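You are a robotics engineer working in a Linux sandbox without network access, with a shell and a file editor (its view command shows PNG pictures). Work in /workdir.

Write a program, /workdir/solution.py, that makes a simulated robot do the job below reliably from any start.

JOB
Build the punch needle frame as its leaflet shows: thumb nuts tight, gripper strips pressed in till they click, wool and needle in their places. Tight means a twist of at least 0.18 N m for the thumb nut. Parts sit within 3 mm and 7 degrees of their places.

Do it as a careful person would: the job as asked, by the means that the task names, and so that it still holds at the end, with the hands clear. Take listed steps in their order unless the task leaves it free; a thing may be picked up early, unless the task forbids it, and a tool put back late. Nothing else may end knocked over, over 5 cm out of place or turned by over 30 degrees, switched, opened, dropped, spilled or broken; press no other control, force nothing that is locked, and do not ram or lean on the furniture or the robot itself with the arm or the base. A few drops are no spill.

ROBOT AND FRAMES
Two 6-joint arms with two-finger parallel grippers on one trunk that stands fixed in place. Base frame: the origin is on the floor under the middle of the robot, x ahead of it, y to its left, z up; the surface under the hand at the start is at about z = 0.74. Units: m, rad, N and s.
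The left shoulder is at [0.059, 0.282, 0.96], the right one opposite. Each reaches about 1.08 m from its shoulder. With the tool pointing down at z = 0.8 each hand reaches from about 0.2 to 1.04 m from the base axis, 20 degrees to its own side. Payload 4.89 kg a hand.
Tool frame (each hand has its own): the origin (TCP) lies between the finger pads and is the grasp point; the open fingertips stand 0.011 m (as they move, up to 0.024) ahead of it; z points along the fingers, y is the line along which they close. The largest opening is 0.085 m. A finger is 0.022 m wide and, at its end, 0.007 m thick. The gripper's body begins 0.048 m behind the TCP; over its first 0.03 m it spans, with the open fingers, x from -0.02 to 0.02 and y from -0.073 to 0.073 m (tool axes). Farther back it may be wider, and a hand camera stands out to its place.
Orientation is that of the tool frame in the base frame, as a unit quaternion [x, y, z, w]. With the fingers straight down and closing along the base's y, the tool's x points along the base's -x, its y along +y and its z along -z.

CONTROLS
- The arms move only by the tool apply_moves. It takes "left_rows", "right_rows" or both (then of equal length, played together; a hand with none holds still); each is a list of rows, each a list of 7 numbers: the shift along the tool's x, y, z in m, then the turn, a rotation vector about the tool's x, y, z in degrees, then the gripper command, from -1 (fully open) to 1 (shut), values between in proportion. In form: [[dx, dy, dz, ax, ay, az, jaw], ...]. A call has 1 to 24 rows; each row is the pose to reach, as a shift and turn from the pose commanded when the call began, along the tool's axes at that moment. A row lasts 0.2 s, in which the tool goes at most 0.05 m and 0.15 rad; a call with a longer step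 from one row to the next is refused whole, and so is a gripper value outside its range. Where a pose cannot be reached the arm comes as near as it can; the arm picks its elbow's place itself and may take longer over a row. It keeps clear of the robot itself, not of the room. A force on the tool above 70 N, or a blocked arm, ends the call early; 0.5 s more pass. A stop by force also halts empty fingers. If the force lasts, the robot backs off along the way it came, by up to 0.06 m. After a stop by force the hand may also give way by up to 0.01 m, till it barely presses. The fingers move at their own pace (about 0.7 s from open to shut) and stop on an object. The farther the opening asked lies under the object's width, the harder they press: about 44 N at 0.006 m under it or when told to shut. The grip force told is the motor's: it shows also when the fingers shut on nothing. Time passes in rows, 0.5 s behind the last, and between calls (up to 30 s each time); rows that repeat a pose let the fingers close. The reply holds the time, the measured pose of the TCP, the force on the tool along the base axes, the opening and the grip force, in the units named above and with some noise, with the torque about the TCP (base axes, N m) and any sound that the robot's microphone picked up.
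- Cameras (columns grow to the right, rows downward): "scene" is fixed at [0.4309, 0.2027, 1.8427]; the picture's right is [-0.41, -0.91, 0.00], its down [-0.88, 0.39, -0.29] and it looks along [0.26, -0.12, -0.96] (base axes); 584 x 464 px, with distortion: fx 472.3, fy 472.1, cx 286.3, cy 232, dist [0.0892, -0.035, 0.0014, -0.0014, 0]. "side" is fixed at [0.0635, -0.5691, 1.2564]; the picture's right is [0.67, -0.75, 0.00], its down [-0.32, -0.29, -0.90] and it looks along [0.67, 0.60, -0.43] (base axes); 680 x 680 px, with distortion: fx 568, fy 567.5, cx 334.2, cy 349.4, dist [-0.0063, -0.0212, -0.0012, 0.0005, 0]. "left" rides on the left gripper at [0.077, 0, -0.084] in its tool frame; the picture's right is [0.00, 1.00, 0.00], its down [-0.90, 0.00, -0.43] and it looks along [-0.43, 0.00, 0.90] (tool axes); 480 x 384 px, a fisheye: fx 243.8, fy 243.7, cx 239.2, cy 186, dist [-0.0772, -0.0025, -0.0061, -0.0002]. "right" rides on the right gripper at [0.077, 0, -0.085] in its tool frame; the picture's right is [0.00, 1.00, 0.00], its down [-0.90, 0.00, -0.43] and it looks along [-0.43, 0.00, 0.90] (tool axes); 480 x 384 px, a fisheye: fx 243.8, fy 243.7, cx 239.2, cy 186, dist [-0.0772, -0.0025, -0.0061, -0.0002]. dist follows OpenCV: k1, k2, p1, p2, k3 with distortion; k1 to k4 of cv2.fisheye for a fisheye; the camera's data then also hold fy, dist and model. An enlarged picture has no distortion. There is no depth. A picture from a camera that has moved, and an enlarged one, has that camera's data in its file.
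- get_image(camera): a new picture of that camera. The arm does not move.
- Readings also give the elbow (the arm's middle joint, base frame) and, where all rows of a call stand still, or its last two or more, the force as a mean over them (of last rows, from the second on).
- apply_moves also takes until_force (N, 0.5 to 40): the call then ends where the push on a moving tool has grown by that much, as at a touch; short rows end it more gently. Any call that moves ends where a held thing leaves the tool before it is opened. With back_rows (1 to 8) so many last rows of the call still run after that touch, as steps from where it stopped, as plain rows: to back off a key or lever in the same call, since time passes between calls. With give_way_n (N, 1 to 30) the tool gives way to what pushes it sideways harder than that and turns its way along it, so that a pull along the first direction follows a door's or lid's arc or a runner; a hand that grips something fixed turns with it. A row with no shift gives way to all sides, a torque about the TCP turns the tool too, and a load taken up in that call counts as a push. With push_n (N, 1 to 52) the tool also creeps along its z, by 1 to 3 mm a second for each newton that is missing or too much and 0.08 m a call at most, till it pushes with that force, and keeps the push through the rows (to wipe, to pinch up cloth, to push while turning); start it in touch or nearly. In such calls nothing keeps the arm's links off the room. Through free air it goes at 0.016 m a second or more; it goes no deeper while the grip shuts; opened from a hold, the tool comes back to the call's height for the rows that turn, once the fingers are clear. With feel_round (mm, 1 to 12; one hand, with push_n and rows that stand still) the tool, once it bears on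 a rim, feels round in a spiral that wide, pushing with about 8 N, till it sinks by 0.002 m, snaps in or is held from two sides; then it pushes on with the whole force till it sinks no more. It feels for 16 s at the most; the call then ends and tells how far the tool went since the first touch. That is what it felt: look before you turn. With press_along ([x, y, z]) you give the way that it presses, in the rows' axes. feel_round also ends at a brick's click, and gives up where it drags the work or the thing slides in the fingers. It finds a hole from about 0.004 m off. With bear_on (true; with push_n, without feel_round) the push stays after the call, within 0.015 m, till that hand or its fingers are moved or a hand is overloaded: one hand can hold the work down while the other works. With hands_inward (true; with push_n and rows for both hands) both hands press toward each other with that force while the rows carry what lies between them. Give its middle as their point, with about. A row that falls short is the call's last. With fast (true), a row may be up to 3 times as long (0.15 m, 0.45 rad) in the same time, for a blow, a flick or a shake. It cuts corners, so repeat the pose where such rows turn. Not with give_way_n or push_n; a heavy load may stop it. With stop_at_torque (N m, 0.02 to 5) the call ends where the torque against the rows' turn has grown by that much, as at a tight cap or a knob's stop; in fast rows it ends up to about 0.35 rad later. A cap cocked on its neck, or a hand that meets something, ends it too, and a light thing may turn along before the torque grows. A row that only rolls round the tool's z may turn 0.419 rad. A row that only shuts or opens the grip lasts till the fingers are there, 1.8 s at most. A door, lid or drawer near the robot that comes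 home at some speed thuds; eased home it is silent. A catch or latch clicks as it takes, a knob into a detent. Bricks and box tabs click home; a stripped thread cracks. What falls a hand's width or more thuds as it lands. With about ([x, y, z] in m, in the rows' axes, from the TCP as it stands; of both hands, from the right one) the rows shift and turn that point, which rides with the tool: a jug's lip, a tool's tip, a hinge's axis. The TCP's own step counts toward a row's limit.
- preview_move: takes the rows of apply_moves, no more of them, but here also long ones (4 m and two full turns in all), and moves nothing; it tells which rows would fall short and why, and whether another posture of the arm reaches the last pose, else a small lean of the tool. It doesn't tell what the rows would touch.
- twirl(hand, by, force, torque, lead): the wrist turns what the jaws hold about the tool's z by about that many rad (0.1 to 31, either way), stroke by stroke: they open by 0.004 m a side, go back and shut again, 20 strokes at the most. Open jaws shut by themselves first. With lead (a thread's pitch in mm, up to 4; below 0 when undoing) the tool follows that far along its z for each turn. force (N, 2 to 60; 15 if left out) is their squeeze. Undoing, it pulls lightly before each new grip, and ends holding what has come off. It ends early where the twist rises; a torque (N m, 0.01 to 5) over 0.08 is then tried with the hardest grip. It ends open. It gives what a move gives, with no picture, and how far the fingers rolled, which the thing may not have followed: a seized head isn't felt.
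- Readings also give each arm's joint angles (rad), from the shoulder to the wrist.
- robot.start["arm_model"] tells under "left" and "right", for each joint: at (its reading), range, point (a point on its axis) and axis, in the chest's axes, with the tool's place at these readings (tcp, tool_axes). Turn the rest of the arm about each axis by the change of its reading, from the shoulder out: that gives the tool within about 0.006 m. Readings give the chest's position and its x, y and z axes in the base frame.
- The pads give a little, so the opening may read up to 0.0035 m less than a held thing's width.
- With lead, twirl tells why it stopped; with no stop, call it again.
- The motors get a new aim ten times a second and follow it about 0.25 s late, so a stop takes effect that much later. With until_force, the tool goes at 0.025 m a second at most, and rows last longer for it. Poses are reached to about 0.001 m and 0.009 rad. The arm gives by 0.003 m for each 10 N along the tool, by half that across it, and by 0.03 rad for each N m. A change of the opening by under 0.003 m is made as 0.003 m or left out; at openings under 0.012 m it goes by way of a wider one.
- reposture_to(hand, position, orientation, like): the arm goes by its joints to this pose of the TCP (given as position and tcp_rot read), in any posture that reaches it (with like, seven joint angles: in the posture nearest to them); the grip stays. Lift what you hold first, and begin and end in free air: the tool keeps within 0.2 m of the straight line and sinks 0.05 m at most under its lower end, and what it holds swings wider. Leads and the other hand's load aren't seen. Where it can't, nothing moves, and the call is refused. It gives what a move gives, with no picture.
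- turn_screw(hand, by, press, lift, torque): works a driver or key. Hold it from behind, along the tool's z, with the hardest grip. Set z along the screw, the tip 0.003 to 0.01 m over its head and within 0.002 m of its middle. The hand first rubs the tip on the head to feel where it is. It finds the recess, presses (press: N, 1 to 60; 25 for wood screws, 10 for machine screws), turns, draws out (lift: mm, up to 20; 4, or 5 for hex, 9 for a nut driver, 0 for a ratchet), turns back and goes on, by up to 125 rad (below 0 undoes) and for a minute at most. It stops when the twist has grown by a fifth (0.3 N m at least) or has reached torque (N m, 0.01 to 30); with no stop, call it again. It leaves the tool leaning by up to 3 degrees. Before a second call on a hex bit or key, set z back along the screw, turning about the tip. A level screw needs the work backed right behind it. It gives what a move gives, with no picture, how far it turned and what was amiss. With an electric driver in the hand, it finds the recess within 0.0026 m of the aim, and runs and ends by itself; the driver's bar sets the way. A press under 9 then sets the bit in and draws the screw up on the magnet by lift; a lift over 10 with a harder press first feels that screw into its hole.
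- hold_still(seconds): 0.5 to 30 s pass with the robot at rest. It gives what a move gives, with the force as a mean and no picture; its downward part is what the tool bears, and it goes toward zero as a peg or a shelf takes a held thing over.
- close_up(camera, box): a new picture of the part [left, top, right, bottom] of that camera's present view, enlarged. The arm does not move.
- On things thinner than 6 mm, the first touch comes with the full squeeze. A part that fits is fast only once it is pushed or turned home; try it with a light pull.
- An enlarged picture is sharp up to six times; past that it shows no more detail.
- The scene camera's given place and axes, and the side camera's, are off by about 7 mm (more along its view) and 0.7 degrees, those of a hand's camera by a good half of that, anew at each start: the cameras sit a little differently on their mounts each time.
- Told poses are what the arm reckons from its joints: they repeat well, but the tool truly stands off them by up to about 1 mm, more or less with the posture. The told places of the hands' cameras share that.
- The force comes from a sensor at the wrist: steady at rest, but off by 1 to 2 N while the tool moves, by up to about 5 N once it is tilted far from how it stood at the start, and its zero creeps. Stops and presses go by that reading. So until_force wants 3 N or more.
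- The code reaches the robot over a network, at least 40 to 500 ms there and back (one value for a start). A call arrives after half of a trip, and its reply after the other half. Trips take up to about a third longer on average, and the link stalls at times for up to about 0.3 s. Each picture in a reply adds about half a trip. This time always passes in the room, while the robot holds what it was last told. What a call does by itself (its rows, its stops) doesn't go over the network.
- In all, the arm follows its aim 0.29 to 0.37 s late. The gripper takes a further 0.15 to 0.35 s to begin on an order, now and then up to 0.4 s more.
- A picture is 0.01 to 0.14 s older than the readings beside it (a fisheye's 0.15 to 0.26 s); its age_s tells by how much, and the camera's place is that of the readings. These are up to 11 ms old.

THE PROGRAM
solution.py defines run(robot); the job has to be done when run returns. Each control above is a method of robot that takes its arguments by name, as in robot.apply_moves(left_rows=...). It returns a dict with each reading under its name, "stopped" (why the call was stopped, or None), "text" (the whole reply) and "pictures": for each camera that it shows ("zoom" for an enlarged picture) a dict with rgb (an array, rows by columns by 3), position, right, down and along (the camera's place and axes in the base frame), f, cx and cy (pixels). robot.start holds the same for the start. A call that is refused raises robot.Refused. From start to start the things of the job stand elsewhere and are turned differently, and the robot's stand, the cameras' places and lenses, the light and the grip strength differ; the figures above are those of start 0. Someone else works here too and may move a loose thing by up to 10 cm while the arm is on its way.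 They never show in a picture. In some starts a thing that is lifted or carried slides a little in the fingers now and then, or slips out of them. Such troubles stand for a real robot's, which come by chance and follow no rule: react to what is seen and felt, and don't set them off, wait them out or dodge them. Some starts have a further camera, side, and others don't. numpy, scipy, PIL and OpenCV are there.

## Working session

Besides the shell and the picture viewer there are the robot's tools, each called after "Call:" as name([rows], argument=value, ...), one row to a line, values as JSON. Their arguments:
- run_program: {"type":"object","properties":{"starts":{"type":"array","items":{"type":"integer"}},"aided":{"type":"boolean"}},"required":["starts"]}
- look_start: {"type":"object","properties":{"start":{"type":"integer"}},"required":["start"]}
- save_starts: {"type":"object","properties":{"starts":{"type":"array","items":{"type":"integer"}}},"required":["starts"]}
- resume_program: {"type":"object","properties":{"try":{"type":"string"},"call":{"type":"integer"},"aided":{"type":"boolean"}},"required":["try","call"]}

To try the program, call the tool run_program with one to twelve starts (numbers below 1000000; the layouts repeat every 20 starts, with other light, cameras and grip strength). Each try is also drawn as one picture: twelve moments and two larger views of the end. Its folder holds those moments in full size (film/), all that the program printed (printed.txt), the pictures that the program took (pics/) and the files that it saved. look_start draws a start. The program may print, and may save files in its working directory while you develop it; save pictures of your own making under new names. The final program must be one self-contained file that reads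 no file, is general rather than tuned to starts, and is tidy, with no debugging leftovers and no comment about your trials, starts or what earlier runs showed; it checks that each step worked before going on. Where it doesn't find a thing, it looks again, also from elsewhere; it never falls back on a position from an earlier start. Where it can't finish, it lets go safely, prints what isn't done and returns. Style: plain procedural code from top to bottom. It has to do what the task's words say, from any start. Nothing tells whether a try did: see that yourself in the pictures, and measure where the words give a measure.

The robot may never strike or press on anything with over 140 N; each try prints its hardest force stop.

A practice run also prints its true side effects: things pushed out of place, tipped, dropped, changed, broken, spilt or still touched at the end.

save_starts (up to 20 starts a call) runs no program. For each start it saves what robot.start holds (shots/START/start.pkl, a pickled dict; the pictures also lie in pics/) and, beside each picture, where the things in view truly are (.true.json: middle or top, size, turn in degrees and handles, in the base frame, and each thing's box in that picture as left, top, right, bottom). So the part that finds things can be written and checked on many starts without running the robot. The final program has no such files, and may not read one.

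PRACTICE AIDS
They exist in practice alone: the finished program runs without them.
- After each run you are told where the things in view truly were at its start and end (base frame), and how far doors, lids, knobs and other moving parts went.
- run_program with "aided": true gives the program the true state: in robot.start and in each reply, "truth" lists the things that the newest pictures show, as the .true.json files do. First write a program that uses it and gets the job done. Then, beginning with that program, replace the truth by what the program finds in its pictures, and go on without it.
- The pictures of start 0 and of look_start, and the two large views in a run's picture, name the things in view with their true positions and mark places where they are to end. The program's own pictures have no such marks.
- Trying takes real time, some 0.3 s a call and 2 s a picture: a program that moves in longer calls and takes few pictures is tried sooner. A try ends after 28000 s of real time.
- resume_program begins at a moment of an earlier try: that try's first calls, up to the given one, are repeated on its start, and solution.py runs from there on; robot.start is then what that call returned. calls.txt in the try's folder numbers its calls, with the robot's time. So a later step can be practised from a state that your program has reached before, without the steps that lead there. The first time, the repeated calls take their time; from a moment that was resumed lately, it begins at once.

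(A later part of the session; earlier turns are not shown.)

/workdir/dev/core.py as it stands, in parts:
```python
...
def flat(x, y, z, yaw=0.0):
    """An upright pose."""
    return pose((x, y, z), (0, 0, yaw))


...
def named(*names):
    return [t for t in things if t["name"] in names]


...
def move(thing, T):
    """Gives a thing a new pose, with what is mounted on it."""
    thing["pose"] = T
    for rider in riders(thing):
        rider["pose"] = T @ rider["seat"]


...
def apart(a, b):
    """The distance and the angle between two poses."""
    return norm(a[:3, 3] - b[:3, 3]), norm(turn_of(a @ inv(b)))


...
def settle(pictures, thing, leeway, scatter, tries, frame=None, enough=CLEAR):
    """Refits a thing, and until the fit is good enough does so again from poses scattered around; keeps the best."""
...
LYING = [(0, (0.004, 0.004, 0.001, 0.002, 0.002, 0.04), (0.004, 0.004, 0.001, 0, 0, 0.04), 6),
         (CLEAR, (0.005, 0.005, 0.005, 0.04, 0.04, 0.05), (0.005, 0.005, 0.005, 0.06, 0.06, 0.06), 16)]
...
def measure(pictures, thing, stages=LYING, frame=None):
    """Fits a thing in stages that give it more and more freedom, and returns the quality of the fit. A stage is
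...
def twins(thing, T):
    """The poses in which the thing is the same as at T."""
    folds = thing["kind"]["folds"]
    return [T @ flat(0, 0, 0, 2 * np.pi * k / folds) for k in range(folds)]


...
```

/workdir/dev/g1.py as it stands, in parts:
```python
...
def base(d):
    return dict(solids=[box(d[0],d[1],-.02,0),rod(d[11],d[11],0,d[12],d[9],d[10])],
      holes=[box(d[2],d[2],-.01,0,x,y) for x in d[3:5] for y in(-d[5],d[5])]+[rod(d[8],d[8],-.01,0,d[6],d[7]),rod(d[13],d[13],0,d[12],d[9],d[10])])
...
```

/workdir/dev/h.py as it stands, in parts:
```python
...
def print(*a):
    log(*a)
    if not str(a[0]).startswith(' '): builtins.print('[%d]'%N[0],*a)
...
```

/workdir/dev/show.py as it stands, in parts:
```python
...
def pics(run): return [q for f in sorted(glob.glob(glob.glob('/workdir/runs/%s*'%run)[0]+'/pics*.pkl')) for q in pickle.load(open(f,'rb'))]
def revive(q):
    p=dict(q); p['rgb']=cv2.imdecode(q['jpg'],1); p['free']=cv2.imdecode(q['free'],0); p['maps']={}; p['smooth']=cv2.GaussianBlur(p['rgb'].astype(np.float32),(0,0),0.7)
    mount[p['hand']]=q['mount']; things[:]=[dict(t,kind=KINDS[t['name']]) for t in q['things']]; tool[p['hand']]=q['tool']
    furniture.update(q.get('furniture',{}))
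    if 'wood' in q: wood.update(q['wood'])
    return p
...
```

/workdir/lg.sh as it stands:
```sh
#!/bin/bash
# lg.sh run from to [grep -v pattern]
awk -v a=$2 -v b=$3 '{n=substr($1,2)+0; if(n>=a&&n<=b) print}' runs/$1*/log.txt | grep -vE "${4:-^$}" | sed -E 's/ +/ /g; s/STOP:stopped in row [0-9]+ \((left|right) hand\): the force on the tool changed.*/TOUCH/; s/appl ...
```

View /tmp/s.png

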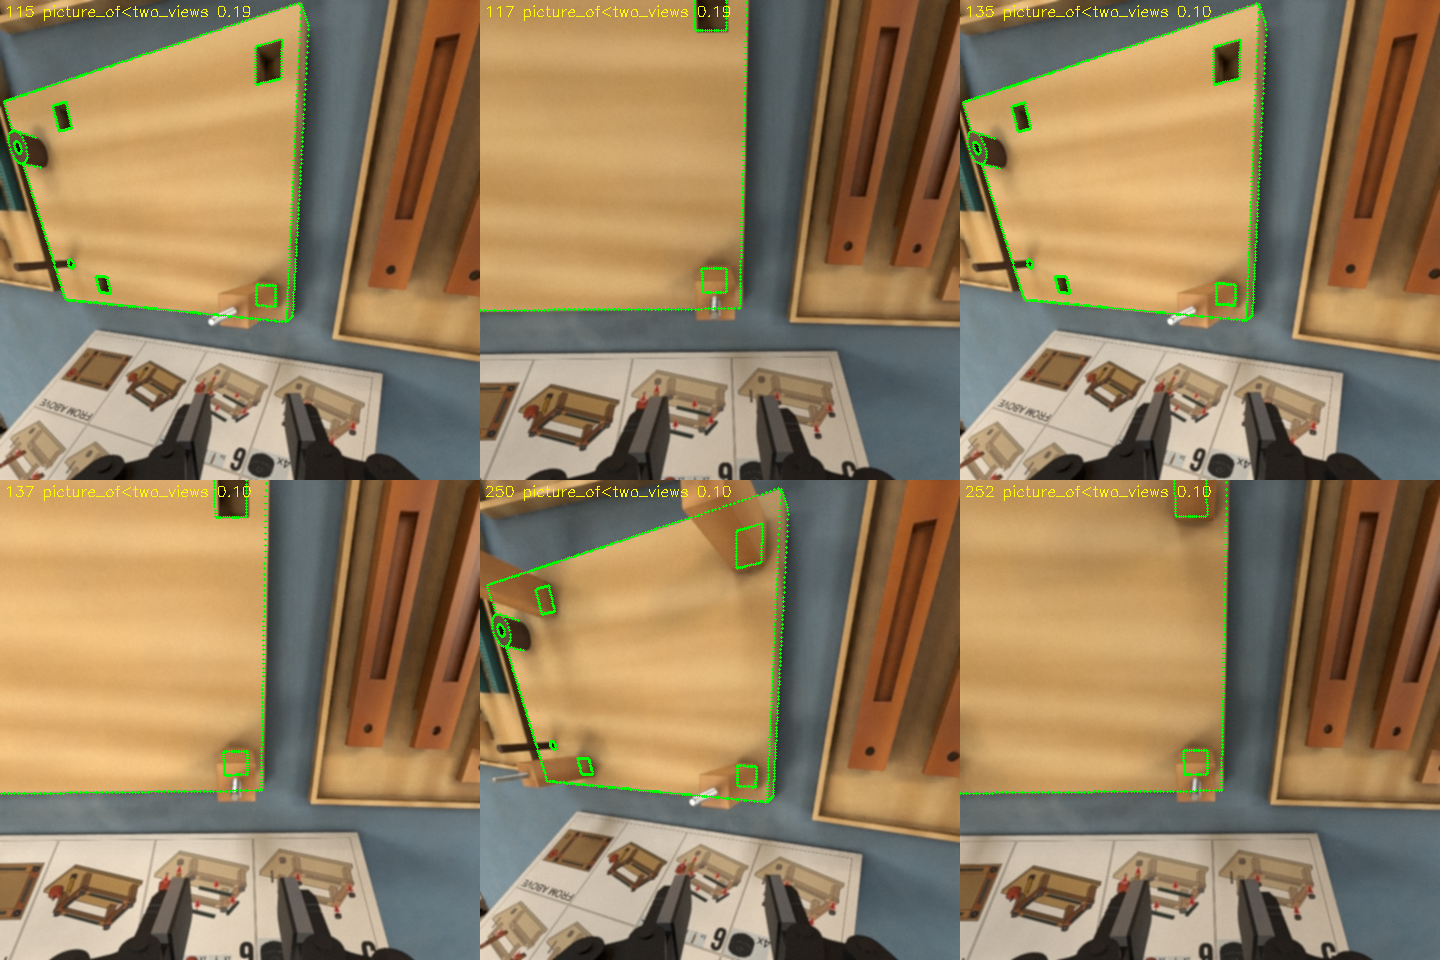

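```bash
cd /workdir/dev; cat > u3.py <<'EOF'
from show import *
P={q['n']:q for q in pics('038_start179')}
for a,b in ((115,117),(135,137),(250,252),(289,291),(309,311)):
    pa,pb=revive(P[a]),revive(P[b]); base=named('base')[0]; B=base['pose']
    leg=min(named('leg'),key=lambda t:norm(t['pose'][:2,3]-[.886,.311]))
    out=[]
    for ps in ([pa],[pb],[pa,pb]):
        move(base,B); s=settle(ps,base,(0.002,0.002,0.0007,0.001,0.001,0.01),(0.004,0.004,0,0,0,0.02),2)
        out.append('%.2f %s'%(s,((base['pose']-B)[:3,3]*1e3).round(1)))
    print(a,'base',out); move(base,B); out=[]
    for ps in ([pa],[pb],[pa,pb]):
        G=leg['pose']=min(twins(leg,B@flat(-0.147,0.085,-0.018)),key=lambda T:apart(T,leg['pose'])[1]); s=measure(ps,leg,LYING[:1])
        out.append('%.2f %s'%(s,((leg['pose']-G)[:3,3]*1e3).round(1)))
    print('    leg',out)
EOF
python3 u3.py; cd ..; W=170 ./lg.sh 038_start169 790 860 'trim|scan' | cut -c1-170 | tail -52
```

```text
115 base ['0.97 [-0.9 -1.   0.5]', '0.99 [ 0.3  1.  -0.2]', '0.19 [-0.7 -0.7  1. ]']
    leg ['0.72 [-0.2 -1.8 -0.3]', '0.58 [ 0.1  1.  -0.9]', '0.46 [-0.8 -0.   0.7]']
135 base ['0.97 [ 0.4 -0.7  0.2]', '1.00 [-0.2  1.2 -0.2]', '0.10 [ 0.2 -0.8 -0. ]']
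    leg ['0.71 [ 0.5 -1.5 -0.1]', '0.71 [-0.  1. -1.]', '0.46 [-0.2  0.5  0.2]']
250 base ['0.75 [-0.4 -0.5 -0.5]', '0.86 [-0.5  1.3 -0. ]', '0.10 [-0.4 -0.4 -0.4]']
    leg ['0.70 [-0.6 -0.9 -0.7]', '0.56 [-0.7  1.7 -0.1]', '0.50 [-1.1  0.6  0.2]']
289 base ['0.73 [ 0.3 -1.3 -0.2]', '0.87 [-0.4  1.5 -0.1]', '0.18 [ 0.1 -1.3 -0.3]']
    leg ['0.70 [ 0.  -1.2 -0.1]', '0.74 [-0.5  2.2 -1. ]', '0.40 [-0.8  1.4  0.3]']
309 base ['0.75 [-0.1 -1.8 -0.2]', '0.86 [0.5 0.6 0.1]', '0.18 [ 0.1 -1.7 -0. ]']
    leg ['0.70 [-0.1 -1.8 -0.2]', '0.54 [ 0.4  1.2 -0.7]', '0.37 [-0.8  0.   0.6]']
[806] fit check_grip short strip 0.99 d [-0.2 -0. -1.1] [ 0 26 1] at [779.9 358.4 857.6] 
[807] . left {'push_n': 10, 'feel_round': 3} p [785.9 358.8 883.5] F [5.3, -6.5, 7.6] M [-0.1, -0.04, 0.09] w 12.1 g 19 the left tool went since the first touch: [-0.0088
[809] . left {'until_force': 5.0} p [784.8 358.7 883.7] F [-0.2, -3.0, -0.9] M [-0.02, -0.06, -0.09] w 12.1 g 19 TOUCH
[810] fit check_grip short strip 0.55 d [-0.9 0.2 -0. ] [0 0 1] at [770.9 359. 851.7] 
[810] fit check_grip short strip 0.77 d [-0.3 -0.4 -2.8] [ 0 -20 -4] at [771.3 358.6 854.6] 
[810] lower short strip 3.2 -> 1.5
[813] . left {} p [784. 361.2 923.2] F [-2.1, 0.0, 0.1] M [-0.01, -0.32, -0.03] w 0.0 g 25 
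[814] . left {} p [771.4 358.5 922.5] F [-1.1, -0.2, 0.0] M [0.02, -0.17, -0.01] w 0.0 g 25 
[815] . left {} p [771.4 358.4 922.5] F [-0.9, -0.2, 0.3] M [0.03, -0.15, -0.01] w 0.0 g 25 
[816] . left {'until_force': 4} p [771.4 358.5 896.7] F [-0.8, 0.0, 0.9] M [-0.02, -0.15, -0.01] w 0.0 g 23 TOUCH
[817] . left {'push_n': 22} p [771.4 358.6 896.2] F [-4.6, 0.5, 22.0] M [-0.05, 0.21, 0.0] w 0.0 g 23 
[818] . left {} p [771.4 358.7 896.7] F [-1.1, 0.2, 2.4] M [-0.04, -0.13, 0.01] w 0.0 g 24 
[819] . left {'push_n': 36} p [771.5 358.6 896. ] F [-7.6, 0.1, 35.7] M [0.01, 0.38, 0.0] w 0.0 g 23 
[820] . left {} p [771.5 358.7 896.6] F [-1.6, 0.1, 4.9] M [-0.02, -0.07, 0.0] w 0.0 g 23 
[821] . left {'push_n': 50} p [771.6 358.6 895.9] F [-9.7, 0.1, 50.2] M [0.0, 0.61, -0.01] w 0.0 g 23 
[822] . left {} p [771.4 358.7 896.6] F [1.8, -0.3, 4.4] M [0.07, -0.02, 0.01] w 0.0 g 23 
[823] . left {} p [771.4 358.7 924.1] F [-0.5, -0.3, -0.6] M [0.04, -0.08, 0.0] w 0.0 g 25 
[823] press_on (0, 0.3, -0.3) (22, 36, 50) 2.6 False
[824] . left {} p [771.4 358.7 923.9] F [-0.4, 0.0, -1.0] M [0.0, -0.07, -0.01] w 0.0 g 25 
[825] . left {} p [799.1 358.1 922.3] F [-1.3, -0.6, -1.2] M [0.08, -0.19, 0.0] w 0.0 g 25 
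[826] . left {} p [800. 358.1 922.2] F [-0.7, 0.2, -0.9] M [-0.03, -0.13, -0.01] w 0.0 g 25 
[827] . left {} p [800. 359.5 922.3] F [-0.9, -0.2, -0.5] M [0.03, -0.16, 0.0] w 0.0 g 25 
[828] . left {'until_force': 4} p [800. 358.7 894.9] F [-0.3, -0.7, 0.3] M [0.08, -0.12, 0.0] w 0.0 g 23 TOUCH
[829] . left {} p [799.8 358.9 924.3] F [-0.5, -0.4, -0.4] M [0.06, -0.07, -0.01] w 0.0 g 25 
[829] press_on [0.3] () 0.4 False
[830] . left {} p [799.8 359. 924.2] F [-0.3, -0.1, -0.6] M [0.01, -0.05, -0.01] w 0.0 g 25 
[831] . left {} p [742.1 358.1 922. ] F [-0.3, -0.1, -0.4] M [0.01, -0.06, -0.01] w 0.0 g 25 
[832] . left {} p [743.2 359. 923.1] F [-1.2, -0.3, 0.1] M [0.05, -0.19, -0.01] w 0.0 g 25 
[833] . left {} p [743.1 359. 921.9] F [-1.4, 0.8, -0.7] M [-0.11, -0.21, 0.0] w 0.0 g 25 
[834] . left {'until_force': 4} p [742.3 358.9 898.7] F [-1.0, -0.8, 2.2] M [0.07, -0.09, 0.01] w 0.0 g 23 TOUCH
[835] . left {} p [742.2 358.8 928.8] F [0.0, 0.0, -1.2] M [0.0, -0.03, -0.01] w 0.0 g 25 
[835] press_on [-0.3] () 4.5 False
[836] . left {} p [742.2 358.8 928.7] F [0.0, -0.1, -0.6] M [0.01, -0.01, -0.02] w 0.0 g 25 
[837] . left {} p [770.5 358.2 922.7] F [-0.3, -0.3, -1.0] M [0.03, -0.06, 0.0] w 0.0 g 25 
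[838] . left {} p [771.6 358.4 922.7] F [-0.7, -0.2, -0.4] M [0.02, -0.13, -0.01] w 0.0 g 25 
[839] . left {'until_force': 4} p [771.8 358.3 896.6] F [-0.6, 0.1, 1.2] M [-0.01, -0.11, -0.01] w 0.0 g 22 TOUCH
[840] . left {} p [771.6 358.4 926.7] F [-1.0, -0.1, -0.9] M [-0.01, -0.15, -0.03] w 0.0 g 25 
[840] ! the fingertips did not find what they were to slide
[840] Setback: the fingertips did not find what they were to slide.
[842] fit check_base base 0.82 d [-0.3 0.9 -0.5] [ 0 0 -3] at [783.6 212.7 763.5] 
[845] fit relocate wide tray 1.00 d [ 0. -0. 0.2] [0 0 0] at [ 745.6 -124.4 740.7] 
[848] fit relocate narrow tray 0.99 d [ 0. 0. -0.1] [0 0 0] at [610.6 209.9 739.8] 
[850] fit relocate wide tray 0.99 d [-0. -0. 0.2] [0 0 0] at [737.3 533.4 740.7] 
[850] == 15 short strip
[855] fit examine short strip 0.72 d [ 1.3 -0.2 -0.1] [0 0 3] at [ 702. -135.1 752. ] 
[855] fit examine short strip 0.78 d [-0. 0.3 -0.3] [51 5 0] at [ 702. -134.8 751.4] 
[855] fit examine short strip 0.72 d [-0. -0. 0.] [0 0 0] at [ 700.6 -121.2 752. ] 
[855] fit examine short strip 0.77 d [-0. 0.4 -0.3] [51 5 0] at [ 700.6 -120.9 752.1] 
[855] ! there is no way to take the short strip
[855] Setback: there is no way to take the short strip.
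[856] . right {'until_force': 8} p [ 728.7 -125.3 910.3] F [-0.3, -0.8, -0.4] M [0.08, -0.03, -0.02] w 28.1 g 0 
[859] fit check_base base 0.81 d [-0.1 -0.2 -0. ] [0 0 1] at [783.6 212.5 764. ] 
```

```bash
cd /workdir; ls; md5sum solution.py final_a.py; cat build.sh; wc -l src/*
```

```text
__pycache__
build.sh
dev
dumptruth.py
final_a.py
lg.sh
mont.py
pics
runs
shots
solution.py
src
src_a
src_ctx10
src_ctx11
src_ctx5
src_ctx6
src_ctx7
src_ctx8
src_ctx9
start0
84a20b6ab7c42017860765ce88d5e8d8  solution.py
10c99259ca7c8d5c1e0c1ebba3239f15  final_a.py
#!/bin/bash
# ./build.sh [extra dev file ...]
cd /workdir; cat src/p*.py > dev/core.py; cat dev/core.py "$@" > solution.py; python3 -m py_compile solution.py
   369 src/p0_shapes.py
   269 src/p1_arm.py
   669 src/p2_see.py
   298 src/p3_plan.py
   599 src/p4_job.py
  2204 total
```

```bash
cd /workdir; cat src/p4_job.py
```

```text
# ---------------------------------------------------------------- handling

def close_on(hand, thing, grasp, width):
    """Shuts the fingers on a thing and checks that they hold it."""
    squeeze = 0.0045 if thing["name"] == "wool" else 0.007
    opening = set_jaws(hand, width - squeeze)
    if abs(opening - width) > 0.0038 or readings[hand + "_grip_force"] < 3:
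        set_jaws(hand, width + 0.012)
        raise Setback(f"the fingers missed the {thing['name']}")
    thing.update(hand=hand, grip=inv(grasp), width=width, seat=None, stray=False)


def check_grip(hand, thing, in_view=True):
    """Measures how a thing sits in the hand, which it may have slid or swung in. One that need not be
    in view is taken to sit as before, unless it shows."""
    pads = tool[hand] @ pose((0, 0, 0.012))
    before, hull = thing["pose"], put(thing["pose"], thing["kind"]["hull"])
    picture = snap(hand, hull[norm(hull - pads[:3, 3], axis=1) < 0.11], 0.012)
    if not in_view and share_shown(picture, thing) < 0.2:
        return
    starts, fits = [before], []
    if in_view and measure([picture], thing, HELD[:1], pads) < 0.6:
        starts.append(scan_along(picture, thing, pads))
    for thing["pose"] in starts:
        doubt = 0.06 * len(fits) + 2.5 * apart(thing["pose"], before)[0]
        fits.append((measure([picture], thing, HELD, pads) - doubt, thing["pose"]))
    score, thing["pose"] = max(fits, key=lambda pair: pair[0])
    if score < (0.35 if in_view else 0.55):
        thing["pose"] = before
        if in_view:
            raise Setback(f"the {thing['name']} does not show in the hand")
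    thing["grip"] = inv(tool[hand]) @ thing["pose"]


def take_hold(thing, way):
    """Takes a last look, comes down over the thing by feel and grips it."""
    hand, (grasp, width) = way["hand"], way["holds"][0]
    thing["pose"] = thing["origin"] = way["twin"]
    set_jaws(hand, way["opening"])
    travel(hand, viewpoint(hand, middle_of(thing), 0.19 + 0.3 * thing["kind"]["size"], thing["pose"] @ grasp))
    leeway = (0.003, 0.003, 0.0007, 0.002, 0.002, 0.02 if thing["kind"]["folds"] < 5 else 1e-4)
    try:
        if settle([picture_of(hand, thing)], thing, leeway, (0.003, 0.003, 0, 0, 0, 0), 4) < GOOD:
            raise Setback(f"the {thing['name']} has been moved")
        above = shifted(thing["pose"] @ grasp, 0.045 * UP)
        travel(hand, above)
        trim(hand, above)
        if feel(hand, -0.045 * UP) > 0.002:
            raise Setback(f"the fingers met something on their way to the {thing['name']}")
        close_on(hand, thing, grasp, width)
    except Setback:
        lose(thing)
        raise


def touch_down(hand, on_top):
    """Brings the shut fingertips down toward that pose; returns how far above it they touch something."""
    set_jaws(hand, 0)
    travel(hand, shifted(on_top, 0.03 * UP))
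    trim(hand, shifted(on_top, 0.03 * UP))
    return feel(hand, -0.04 * UP, 4) - 0.01


def lift_off(hand):
    follow(hand, slide(aim[hand], shifted(aim[hand], 0.03 * UP), 0.01))


def drag(hand, on_top, shift, force):
    """Slides what lies under the shut fingertips at that pose."""
    touched = -0.009 < touch_down(hand, on_top) < 0.004
    if touched:
        press(hand, force, 4.6, shift)
    lift_off(hand)
    if not touched:
        raise Setback("the fingertips did not find what they were to slide")


def make_room(thing):
    """Slides a thing to where the fingers can get around it, or else a tray away from it."""
    if thing["stray"] and thing["quality"] < CLEAR and thing["trouble"] < 2:
        raise Setback(f"what looks like a {thing['name']} cannot be taken")
    way = plan_slide(thing)
    if way:
        drag(*way, 7)
        return move(thing, shifted(thing["pose"], way[2]))
    for holder in named("wide tray", "narrow tray"):
        way = plan_room(thing, holder)
        if way:
            holder["trouble"] += 1
            drag(*way, 22)
            return check_trays()
    raise Setback(f"there is no way to take the {thing['name']}")


def trim(hand, target, about=None):
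    """Takes out most of what the arm has missed of a target pose, caring most for the point about."""
    about = target[:3, 3] if about is None else about
    for turning in (True, False):
        turn = turn_of(target @ inv(tool[hand]))
        turn *= turning * np.interp(norm(turn), (0.004, 0.0041, 0.008, 0.02), (0, 0.4, 0.4, 0.9))
        missed = about - put(tool[hand] @ inv(target), about)
        if norm(missed) > 0.0004 or turn.any():
            missed *= np.interp(norm(missed), (0.0006, 0.0015), (0.6, 1))
            follow(hand, [shifted(turned(aim[hand], turn, about), missed)])


def let_go(hand, opening, away):
    """Opens the fingers and moves the hand away."""
    thing = held_by(hand)
    if thing:
        thing["hand"] = None
    set_jaws(hand, opening)
    follow(hand, slide(aim[hand], shifted(aim[hand], away), 0.012))


def pass_over(giver, thing, grasp, width):
    """Passes a thing to the other hand, which takes it with that grasp."""
    taker, first, first_width = OTHER[giver], inv(thing["grip"]), thing["width"]
    T = meeting(giver, thing, first, grasp)
    if T is None:
        raise Setback("the hands cannot meet")
    travel(giver, T @ first)
    check_grip(giver, thing)
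    set_jaws(taker, width + 0.012)
    target = thing["pose"] @ grasp
    travel(taker, target @ pose((0, 0, -0.06)), alone=False)
    trim(taker, target @ pose((0, 0, -0.06)))
    try:
        if feel(taker, 0.06 * target[:3, 2]) > 0.002:
            raise Setback("the hands met too early")
        close_on(taker, thing, grasp, width)
    except Setback:
        follow(taker, slide(aim[taker], aim[taker] @ pose((0, 0, -0.06)), 0.012))
        raise
    let_go(giver, first_width + 0.012, -0.06 * aim[giver][:3, 2])
    park(giver)
    check_grip(taker, thing)


def check_base(hand, pictures):
    """Measures the base anew; if it is not where it was, looks for it from farther off."""
    base = named("base")[0]
    before = base["pose"] = flat(*base["pose"][:2, 3], TABLE + 0.024, turn_of(base["pose"])[2])
    if settle(pictures, base, (0.002, 0.002, 0.0007, 0.001, 0.001, 0.01), (0.004, 0.004, 0, 0, 0, 0.02), 2) > GOOD:
        return True
    move(base, before)
    relocate(look(hand, before[:3, 3], 0.45, 0.28), base)
    return False


HOSTS = {"nut": "leg", "wool": "spindle", "long strip": "long rail", "short strip": "short rail"}
ANCHORS = {"leg": [(0, 0, 0.126)], "spindle": [(0, 0, 0.085)],
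           "long rail": [(-0.07, 0, 0.02), (0.07, 0, 0.02)], "short rail": [(-0.04, 0, 0.02), (0.04, 0, 0.02)]}


def hosts_of(name, ideal):
    """The mounted parts that a part at this place of the base goes onto."""
    return [t for t in named(HOSTS.get(name)) if t["seat"] is not None
            and (np.abs((inv(ideal) @ t["ideal"])[:2, 3]) < [KINDS[name]["size"] / 2, 0.015]).all()]


def goal_of(name, ideal):
    """Where a part is to be set down: over its place on the base, following the parts that it goes onto."""
    hosts = hosts_of(name, ideal)
    if hosts:
        planned, found = (np.vstack([put(t[key], ANCHORS[t["name"]]) for t in hosts]) for key in ("ideal", "seat"))
        (ax, ay, _), (bx, by, _) = planned[-1] - planned[0], found[-1] - found[0]
        turn = np.arctan2(ax * by - ay * bx, ax * bx + ay * by) * UP
        ideal = shifted(turned(ideal, turn, planned.mean(0)), (found - planned).mean(0) * [1, 1, 0])
    return shifted(named("base")[0]["pose"] @ ideal, PROUD.get(name, 0) * UP)


def check_host(hand, host):
    """Measures a mounted part that another is to go onto; of a leg, the tip of its stud. False if it is not clear."""
    seen = dict(host, kind=KINDS["stud"]) if host["name"] == "leg" else dict(host)
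    picture = picture_of(hand, seen, 0.01 if host["name"] == "leg" else 0.02)
    forget(host)
    if host["name"] == "spindle":
        score = refit([picture], seen, (0.0005, 0.0005, 0.0002, 0.003, 0.003, 0.005), 0.0015)
    else:
        score = settle([picture], seen, SWAYING, (0.002, 0.002, 0, 0, 0, 0), 30, enough=0.9)
    things.append(host)
    if score > GOOD:
        host.update(pose=seen["pose"], seat=inv(named("base")[0]["pose"]) @ seen["pose"])
    return score > CLEAR


def take_aim(hand, thing, ideal):
    """From above a place on the base: measures the held thing, the base and the parts there.
    False if the hand had to go away to find the base."""
    check_grip(hand, thing)
    picture = snap(hand, put(named("base")[0]["pose"] @ ideal, grid((-0.14, 0.14), (-0.14, 0.14), [0])), 0)
    if not check_base(hand, [picture]):
        return False
    for host in hosts_of(thing["name"], ideal):
        if not check_host(hand, host) and thing["name"] == "nut":
            out_of_the_way = shifted(aim[hand], -0.025 * unit(aim[hand][:3, 0] * [1, 1, 0]))
            if posture(hand, out_of_the_way[None])[0] > 0:
                travel(hand, out_of_the_way)
                check_host(hand, host)
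    return True


def still_to_go(thing, goal):
    """How far a thing is above the goal, where it is most so."""
    return (put(thing["pose"], thing["kind"]["hull"]) - put(goal, thing["kind"]["hull"]))[:, 2].max()


def work_in(hand, thing, goal):
    """Feels round for the hole under a light push, and pushes on, as long as that gains ground
    and the thing does not swing away in the fingers."""
    before = np.inf
    while not clicked(thing):
        check_grip(hand, thing, in_view=False)
        if not 0.0025 < still_to_go(thing, goal) < before - 0.002 or apart(thing["pose"], goal)[1] > 0.2:
            break
        before = still_to_go(thing, goal)
        press(hand, 10, 1, feel_round=3)
        feel(hand, -max(still_to_go(thing, goal) + 0.004, 0.001) * UP)


def tap_on(hand, nut, goal, spread):
    """Taps a nut on the tip of its stud, each time where it is likeliest to fit, until it slips on to the thread.
    The heights at which it touches tell how far it was misjudged along the line of sight."""
    sight, first = middle_of(nut) - (tool[hand] @ LENS)[:3, 3], (nut["pose"] - goal)[2, 3]
    sight = sight / sight[2]
    likeliest = np.clip(sight * (first - 0.0075), -0.002, 0.002) * [1, 1, 0]
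    spots = grid(*[np.arange(-25, 26) * 0.0002] * 2, [0])
    odds = np.exp(-0.5 * (norm(spots - likeliest, axis=1) / spread) ** 2)
    for _ in range(16):
        *missed, height = (nut["pose"] - goal)[:3, 3]
        if height < max(0.0025, first - 0.0055):
            nut["pose"] = shifted(nut["pose"], sight * (0.0005 - height))
            nut["grip"] = inv(tool[hand]) @ nut["pose"]
            return
        odds *= 1 - 0.9 * np.exp(-0.5 * (norm(spots[:, :2] - missed, axis=1) / 0.0006) ** 2)
        lifted = shifted(aim[hand], 0.0025 * UP)
        follow(hand, [lifted, shifted(lifted, spots[odds.argmax()] - [*missed, 0])])
        feel(hand, -(height + 0.008) * UP)


def lower(hand, thing, goal, depth):
    """Lowers a held thing into or onto the goal by feel. Returns the opening to let go with,
    and whether the thing was felt to go all the way."""
    ideal = inv(named("base")[0]["pose"]) @ goal if thing["ideal"] is None else thing["ideal"]
    onto_stud = thing["name"] == "nut" and depth == DEPTHS["nut"]
    for attempt, aside in enumerate((0, 0) if onto_stud else (0, 0.002, -0.002, 0.004, -0.004), 1):
        as_held = [np.array([inv(thing["grip"])]), [thing["width"]], None]
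        costs, choices = rate_grasps(hand, thing, goal, hover(depth), as_held)
        if costs[0] == np.inf:
            raise Setback(f"the {thing['name']} cannot be put there as it is held")
        goal, opening = choices[0]
        ideal = min(twins(thing, ideal), key=lambda T: apart(named("base")[0]["pose"] @ T, goal)[1])
        travel(hand, shifted(goal, hover(depth) * UP) @ inv(thing["grip"]))
        if floor_at(goal[None, :3, 3])[0] > TABLE + 0.02:
            found = take_aim(hand, thing, ideal)
            goal = goal_of(thing["name"], ideal)
            if not found:
                continue
        entry = shifted(goal, (depth + 0.004) * UP + aside * unit(aim[hand][:3, 0] * [1, 1, 0])) @ inv(thing["grip"])
        follow(hand, slide(aim[hand], entry, 0.008))
        trim(hand, entry, goal[:3, 3])
        feel(hand, -(depth + 0.01) * UP)
        if onto_stud:
            tap_on(hand, thing, goal, 0.0012 * attempt)
        else:
            work_in(hand, thing, goal)
        left = still_to_go(thing, goal)
        if clicked(thing) or left < depth / 2 or not rise(hand, depth + 0.012 - (thing["pose"] - goal)[2, 3]):
            return opening, abs(left) < 0.0025
    raise Setback(f"the {thing['name']} does not go in")


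def misplacement(thing, ideal):
    """How far a thing is from its place on the base: at its middle, in height at its ends, and in angle."""
    place, kind = named("base")[0]["pose"] @ ideal, thing["kind"]
    place = min(twins(thing, place), key=lambda T: apart(thing["pose"], T)[1])
    askew = apart(thing["pose"], place)[1] if kind["folds"] < 5 else np.arccos(np.clip(thing["pose"][2, 2], -1, 1))
    height = np.abs(put(thing["pose"], kind["hull"]) - put(place, kind["hull"]))[:, 2].max()
    return norm((middle_of(thing) - put(place, kind["middle"]))[:2]), height, askew


def confirm(hand, thing, felt):
    """Looks whether a part that was let go sits in its place; more sharply unless it was felt to."""
    pictures = two_views(hand, thing, 0.07)
    if not check_base(hand, pictures):
        raise Setback("the base did not show where it was")
    thing["pose"] = shifted(goal_of(thing["name"], thing["ideal"]), -PROUD.get(thing["name"], 0) * UP)
    score = measure(pictures, thing, LYING[:1 if felt else None])
    off, high, askew = misplacement(thing, thing["ideal"])
    if score < GOOD or off > 0.0045 or high > 0.0026 or askew > 0.1:
        raise Setback(f"the {thing['name']} does not sit in its place")


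def count_in(thing):
    """Counts a part as mounted; a rail keeps the place that it was seen to have."""
    base, ideal = named("base")[0], thing["ideal"]
    seen = inv(base["pose"]) @ thing["pose"]
    thing["seat"] = flat(*seen[:2, 3], ideal[2, 3], turn_of(seen)[2]) if "rail" in thing["name"] else ideal
    move(base, base["pose"])


def carry(thing, way):
    """Carries a thing as planned and lowers it; returns the hand that holds it, and what lower returns."""
    take_hold(thing, way)
    if not rise(way["hand"], 0.05):
        let_go(way["hand"], way["opening"], 0.04 * UP)
        raise Setback(f"the {thing['name']} is stuck")
    check_grip(way["hand"], thing)
    for grasp, width in way["holds"][1:]:
        pass_over(thing["hand"], thing, grasp, width)
    return thing["hand"], *lower(thing["hand"], thing, way["goal"], way["depth"])


def set_down(hand, thing):
    """Puts a held thing back, or on a free place; failing that, sets it down just as it is held,
    where a tray or the base is clearest."""
    thing["ideal"], places = None, [(thing["origin"], max(DEPTHS[thing["name"]], SETTING_DOWN))]
    for rest in [None, *steady_rests(thing)[1:]]:
        places += itertools.islice(resting_places(thing, rest), 8)
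    for place, depth in places:
        with suppress(Setback):
            if held_by(hand):
                return let_go(hand, lower(hand, thing, place, depth)[0], 0.04 * UP)
    spots = grid(np.arange(0.3, 1, 0.03), np.arange(-0.7, 0.7, 0.03), [TABLE])
    spots = spots[floor_at(spots) > TABLE]
    for spot_below in spots[np.argsort(top_at(spots, 0.03 + thing["kind"]["size"] / 2))]:
        lowest = put(thing["pose"], thing["kind"]["hull"])[:, 2].min()
        above = shifted(aim[hand], spot_below + 0.12 * UP - [*middle_of(thing)[:2], lowest])
        with suppress(Setback):
            if held_by(hand) and posture(hand, np.array([above, shifted(above, -0.12 * UP)]))[0].min() > 0.01:
                travel(hand, above)
                feel(hand, -0.125 * UP)
                lose(thing)
                let_go(hand, thing["width"] + 0.012, 0.03 * UP)


def regroup():
    """After a setback: lifts the hands, sees whether the base or a tray has moved, and empties the hands."""
    for hand in HANDS:
        with suppress(Setback):
            if tool[hand][2, 3] < 0.89:
                rise(hand, 0.91 - tool[hand][2, 3])
    with suppress(Setback):
        hand = "right" if held_by("left") else "left"
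        check_base(hand, [look(hand, named("base")[0]["pose"][:3, 3], 0.42, 0.22)])
    check_trays()
    for hand in HANDS:
        if held_by(hand):
            with suppress(Setback):
                set_down(hand, held_by(hand))


PITCH = 0.001
FLAT = np.pi / 6  # from one flat of a nut to the next
TWIST = 0.3  # N m; a nut counts as tight from 0.18 on
PINS = 0.0015  # how far a strip's pins stand over its body


def swing(hand, nut, to_sink):
    """How far back and how far on (clockwise from above) the hand can swing about a nut's axis."""
    packed, balls = obstacles(nut), gripper_balls(nut["width"] + 0.008)
    ends = []
    for way in (-1, 1):
        angles = way * np.arange(37) * np.pi / 36
        poses = np.array([shifted(turned(aim[hand], -a * UP, middle_of(nut)), -to_sink * UP) for a in angles])
        spare, roll, _, joints = posture(hand, poses)
        free = (spare > 0) & (np.abs(np.diff(roll, prepend=roll[0])) < 1) & (arm_clearance(packed, joints) > 0.01)
        free &= [clearance(packed, T, balls, 0.001) > 0 for T in poses]
        ends.append(angles[max(np.argmin(np.r_[free, False]) - 1, 0)])
    return ends


def load_on(hand, point):
    """The upward force on a hand, and the torque about the upright through a point."""
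    force, torque = readings[hand + "_contact_force"], readings[hand + "_wrist_torque"]
    return np.array([force[2], torque[2] + np.cross(tool[hand][:3, 3] - point, force)[2]])


def tighten(hand, nut):
    """Turns a held nut down its stud stroke by stroke, at last step by step until the twist is well over what is asked.
    The hand follows the nut down, but keeps its fingertips off the rail, where they would rub."""
    start, axis, seat = aim[hand], middle_of(nut), named("base")[0]["pose"] @ nut["ideal"]
    fingertips = put(start, gripper_balls(nut["width"])[:, :3])[:, 2].min() - 0.0008
    to_sink = min(max(nut["pose"][2, 3], seat[2, 3]), fingertips - 0.003) - seat[2, 3]
    back, on = swing(hand, nut, to_sink)
    nut["hand"], angle, turns, snug = None, 0.0, 0.0, False

    def at(a):
        return shifted(turned(start, -a * UP, axis), -min(turns * PITCH, to_sink) * UP)

    while turns < 12 and on - back > FLAT:
        flats = int((angle - max(back, min(on, np.pi / 2) - np.pi)) / FLAT + 1e-6)
        jaws[hand] = nut["width"] + 0.008
        follow(hand, [aim[hand]] + [at(a) for a in np.linspace(angle, angle - flats * FLAT, 4 * flats + 1)])
        angle, idle = angle - flats * FLAT, load_on(hand, axis)
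        jaws[hand] = nut["width"] - 0.007
        if snug:
            for angle in np.arange(angle, min(on, angle + 1), 0.07):
                follow(hand, [at(angle)])
                push, twist = load_on(hand, axis) - idle
                if twist > TWIST and push < 8 and holds(hand, nut):
                    nut["pose"] = shifted(nut["pose"], -to_sink * UP)
                    return
            turns, snug = turns + 0.15, False
            continue
        end = min(on, angle + np.pi)
        poses = [aim[hand]] + [at(a) for a in np.linspace(angle, end, int((end - angle) / 0.144) + 2)[1:]]
        stopped = steer(hand, poses, stop_at_torque=0.14)
        aim[hand], snug = tool[hand] if stopped else poses[-1], bool(stopped)
        swung = (1 - turn_of(aim[hand] @ inv(at(angle)))[2]) % (2 * np.pi) - 1
        angle, turns = angle + swung, turns + max(swung / (2 * np.pi), 0.1)
        if not holds(hand, nut) or stopped and "torque" not in stopped:
            break
    let_go(hand, nut["width"] + 0.012, 0.04 * UP)
    raise Setback("the nut does not draw tight")


def press_on(strip, alongs, forces=()):
    """Touches a strip at one of those shares of its length off its middle, and presses with one force after
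    the other until it is heard to click. Returns how much higher than expected it stood there."""
    way = finger_on(strip, alongs=alongs, asides=[0])
    if not way:
        raise Setback(f"the fingertips cannot get at the {strip['name']}")
    high = touch_down(*way) - PINS
    for force in forces:
        if abs(high) < 0.0035 and not clicked(strip):
            press(way[0], force, 2)
    lift_off(way[0])
    return high


def click_in(strip):
    """Presses a strip home. One that does not click may ride on an end of its groove: it is felt
    near both ends, and slid toward the lower one."""
    strip["pose"] = flat(*strip["pose"][:3, 3], turn_of(strip["pose"])[2])
    for slid_before in range(3):
        if slid_before and not clicked(strip):
            slope = press_on(strip, [0.3]) - press_on(strip, [-0.3])
            shift = -0.004 * np.sign(slope) * length_of(strip)
            way = abs(slope) > 0.0015 and finger_on(strip, shift, asides=[0])
            if not way:
                break
            drag(*way, shift, 7)
        if not clicked(strip):
            press_on(strip, (0, 0.3, -0.3), (22, 36, 50))
    if not clicked(strip):
        raise Setback(f"the {strip['name']} does not click in")


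# ---------------------------------------------------------------- the job

# The leaflet's steps, each with its parts and their poses on the base; within a step the order is free.
STEPS = [[("spindle", flat(0.135, 0.06, -0.019))] + [("leg", flat(x, y, -0.018)) for x, y in np.array(CORNERS) / 1000],
         [("long rail", flat(-0.032, y, 0.0745)) for y in (0.085, -0.085)],
         [("short rail", flat(x, 0, 0.0745, np.pi / 2)) for x in (0.083, -0.147)],
         [("nut", flat(x, y, 0.0945)) for x, y in np.array(CORNERS) / 1000],
         [("long strip", flat(-0.032, y, 0.0885)) for y in (0.085, -0.085)]
         + [("short strip", flat(x, 0, 0.0885, np.pi / 2)) for x in (-0.147, 0.083)]
         + [("wool", flat(0.135, 0.06, 0)), ("needle", flat(0.135, -0.06, -0.014))]]
TRIES = 10


def find_again(part, goal):
    """Looks for a lost part where it came from or was to go, if it was lost there, and else nearby."""
    for T in (part["origin"], goal):
        if part["hand"] and norm((T - part["pose"])[:2, 3]) < 0.02 and examine(add(part["name"], T)):
            return things[-1]
    return hunt(part["name"], middle_of(part), False)


def choose(name, goal):
    """Finds and measures a loose part for the goal: one that was lost or is under way, else the nearest
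    that gave least trouble."""
    def rank(thing):
        distance = norm(middle_of(thing)[:2] - goal[:2, 3])
        return distance > 0.01, thing["trouble"], distance

    while lost:
        part = lost.pop()
        found = find_again(part, goal)
        if found and part["stray"] and norm(middle_of(found) - middle_of(part)) < 0.01:
            found["trouble"] = part["trouble"]
        elif found and found["name"] == name:
            return found
    for thing in sorted([t for t in named(name) if t["seat"] is None], key=rank):
        thing["trouble"] += 1
        in_doubt = thing["stray"] and thing["trouble"] == 2
        found = in_doubt and hunt(name, middle_of(thing), True) or examine(thing)
        if not found:
            check_trays()
            found = hunt(name, middle_of(thing), False)
        if found:
            return found
    found = hunt(name, goal[:3, 3], True) or examine(add(name, goal))
    if not found:
        raise NotFound(f"no {name} was found")
    return found


def bring_nearer(thing, way):
    """Takes a thing that cannot go straight to its place to a resting place, or else slides it."""
    thing["ideal"] = None
    if way:
        hand, opening, _ = carry(thing, way)
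        let_go(hand, opening, 0.04 * UP)
    else:
        make_room(thing)
    thing.update(trouble=-1, stray=False)


def advance(name, ideal):
    """Brings one such part a step nearer to its place on the base; True once it is there."""
    goal = goal_of(name, ideal)
    thing = choose(name, goal)
    off, high, askew = misplacement(thing, ideal)
    hand, opening, felt, thing["ideal"] = nearer_hand(goal[:3, 3]), None, False, ideal
    if (off > 0.004 or high > PROUD.get(name, 0) + 0.002 or askew > 0.1) and not (clicked(thing) and off < 0.01):
        way = plan(thing, goal)
        if not way or way["goal"] is not goal:
            bring_nearer(thing, way)
            return False
        hand, opening, felt = carry(thing, way)
    elif name == "nut":
        here = station(thing, thing["pose"], 0)
        way = route(thing, here, here)
        if not way:
            raise Setback("there is no way to turn the nut")
        take_hold(thing, way)
        hand, opening = way["hand"], way["opening"]
    if name == "nut":
        tighten(hand, thing)
    if opening:
        let_go(hand, opening, (0.07 if name == "wool" else 0.04) * UP)
    thing["ideal"] = min(twins(thing, ideal), key=lambda T: apart(named("base")[0]["pose"] @ T, thing["pose"])[1])
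    if "strip" in name:
        click_in(thing)
    else:
        confirm(hand, thing, felt)
    count_in(thing)
    return True


def missing(parts):
    """Those of the parts that are not mounted yet."""
    return [(name, ideal) for name, ideal in parts
            if not any(t["seat"] is not None and apart(t["ideal"], ideal)[0] < 0.003 for t in named(name))]


def do_step(parts):
    """Mounts the parts of a step, coming back later to one that gives trouble."""
    queue = [(name, ideal, 1) for name, ideal in missing(parts)]
    while queue:
        name, ideal, tries = queue.pop(0)
        try:
            if advance(name, ideal):
                link["overview"] = overview()
                continue
            turn = 0
        except (Setback, ValueError) as setback:
            print(f"Setback: {setback}.")
            regroup()
            tries += 2 * isinstance(setback, NotFound)
            turn = len(queue) if tries > 2 else 0
        if tries < TRIES:
            queue.insert(turn, (name, ideal, tries + 1))


def prepare(robot):
    """Clears the view, and finds the base, the trays and the parts."""
    link.update(robot=robot, cameras=robot.start["pictures"])
    note(robot.start)
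    for hand in HANDS:
        aim[hand], jaws[hand] = tool[hand], readings[hand + "_opening"]
    for hand in HANDS:
        park(hand)
        set_jaws(hand, 0.02)
    base = find_base()
    with suppress(Setback):
        find_leaflet(base)
    survey(base)
    link["overview"] = overview()


def run(robot):
    """Builds the frame step by step, and tells what is left undone."""
    try:
        prepare(robot)
        for parts in STEPS:
            do_step(parts)
            if missing(parts):
                break
    except Setback as setback:
        print(f"Giving up: {setback}.")
    for hand in HANDS:
        with suppress(Setback):
            park(hand)
    left = [name for parts in STEPS for name, _ in missing(parts)]
    print("Not mounted: " + ", ".join(left) + "." if left else "The frame is built.")
```

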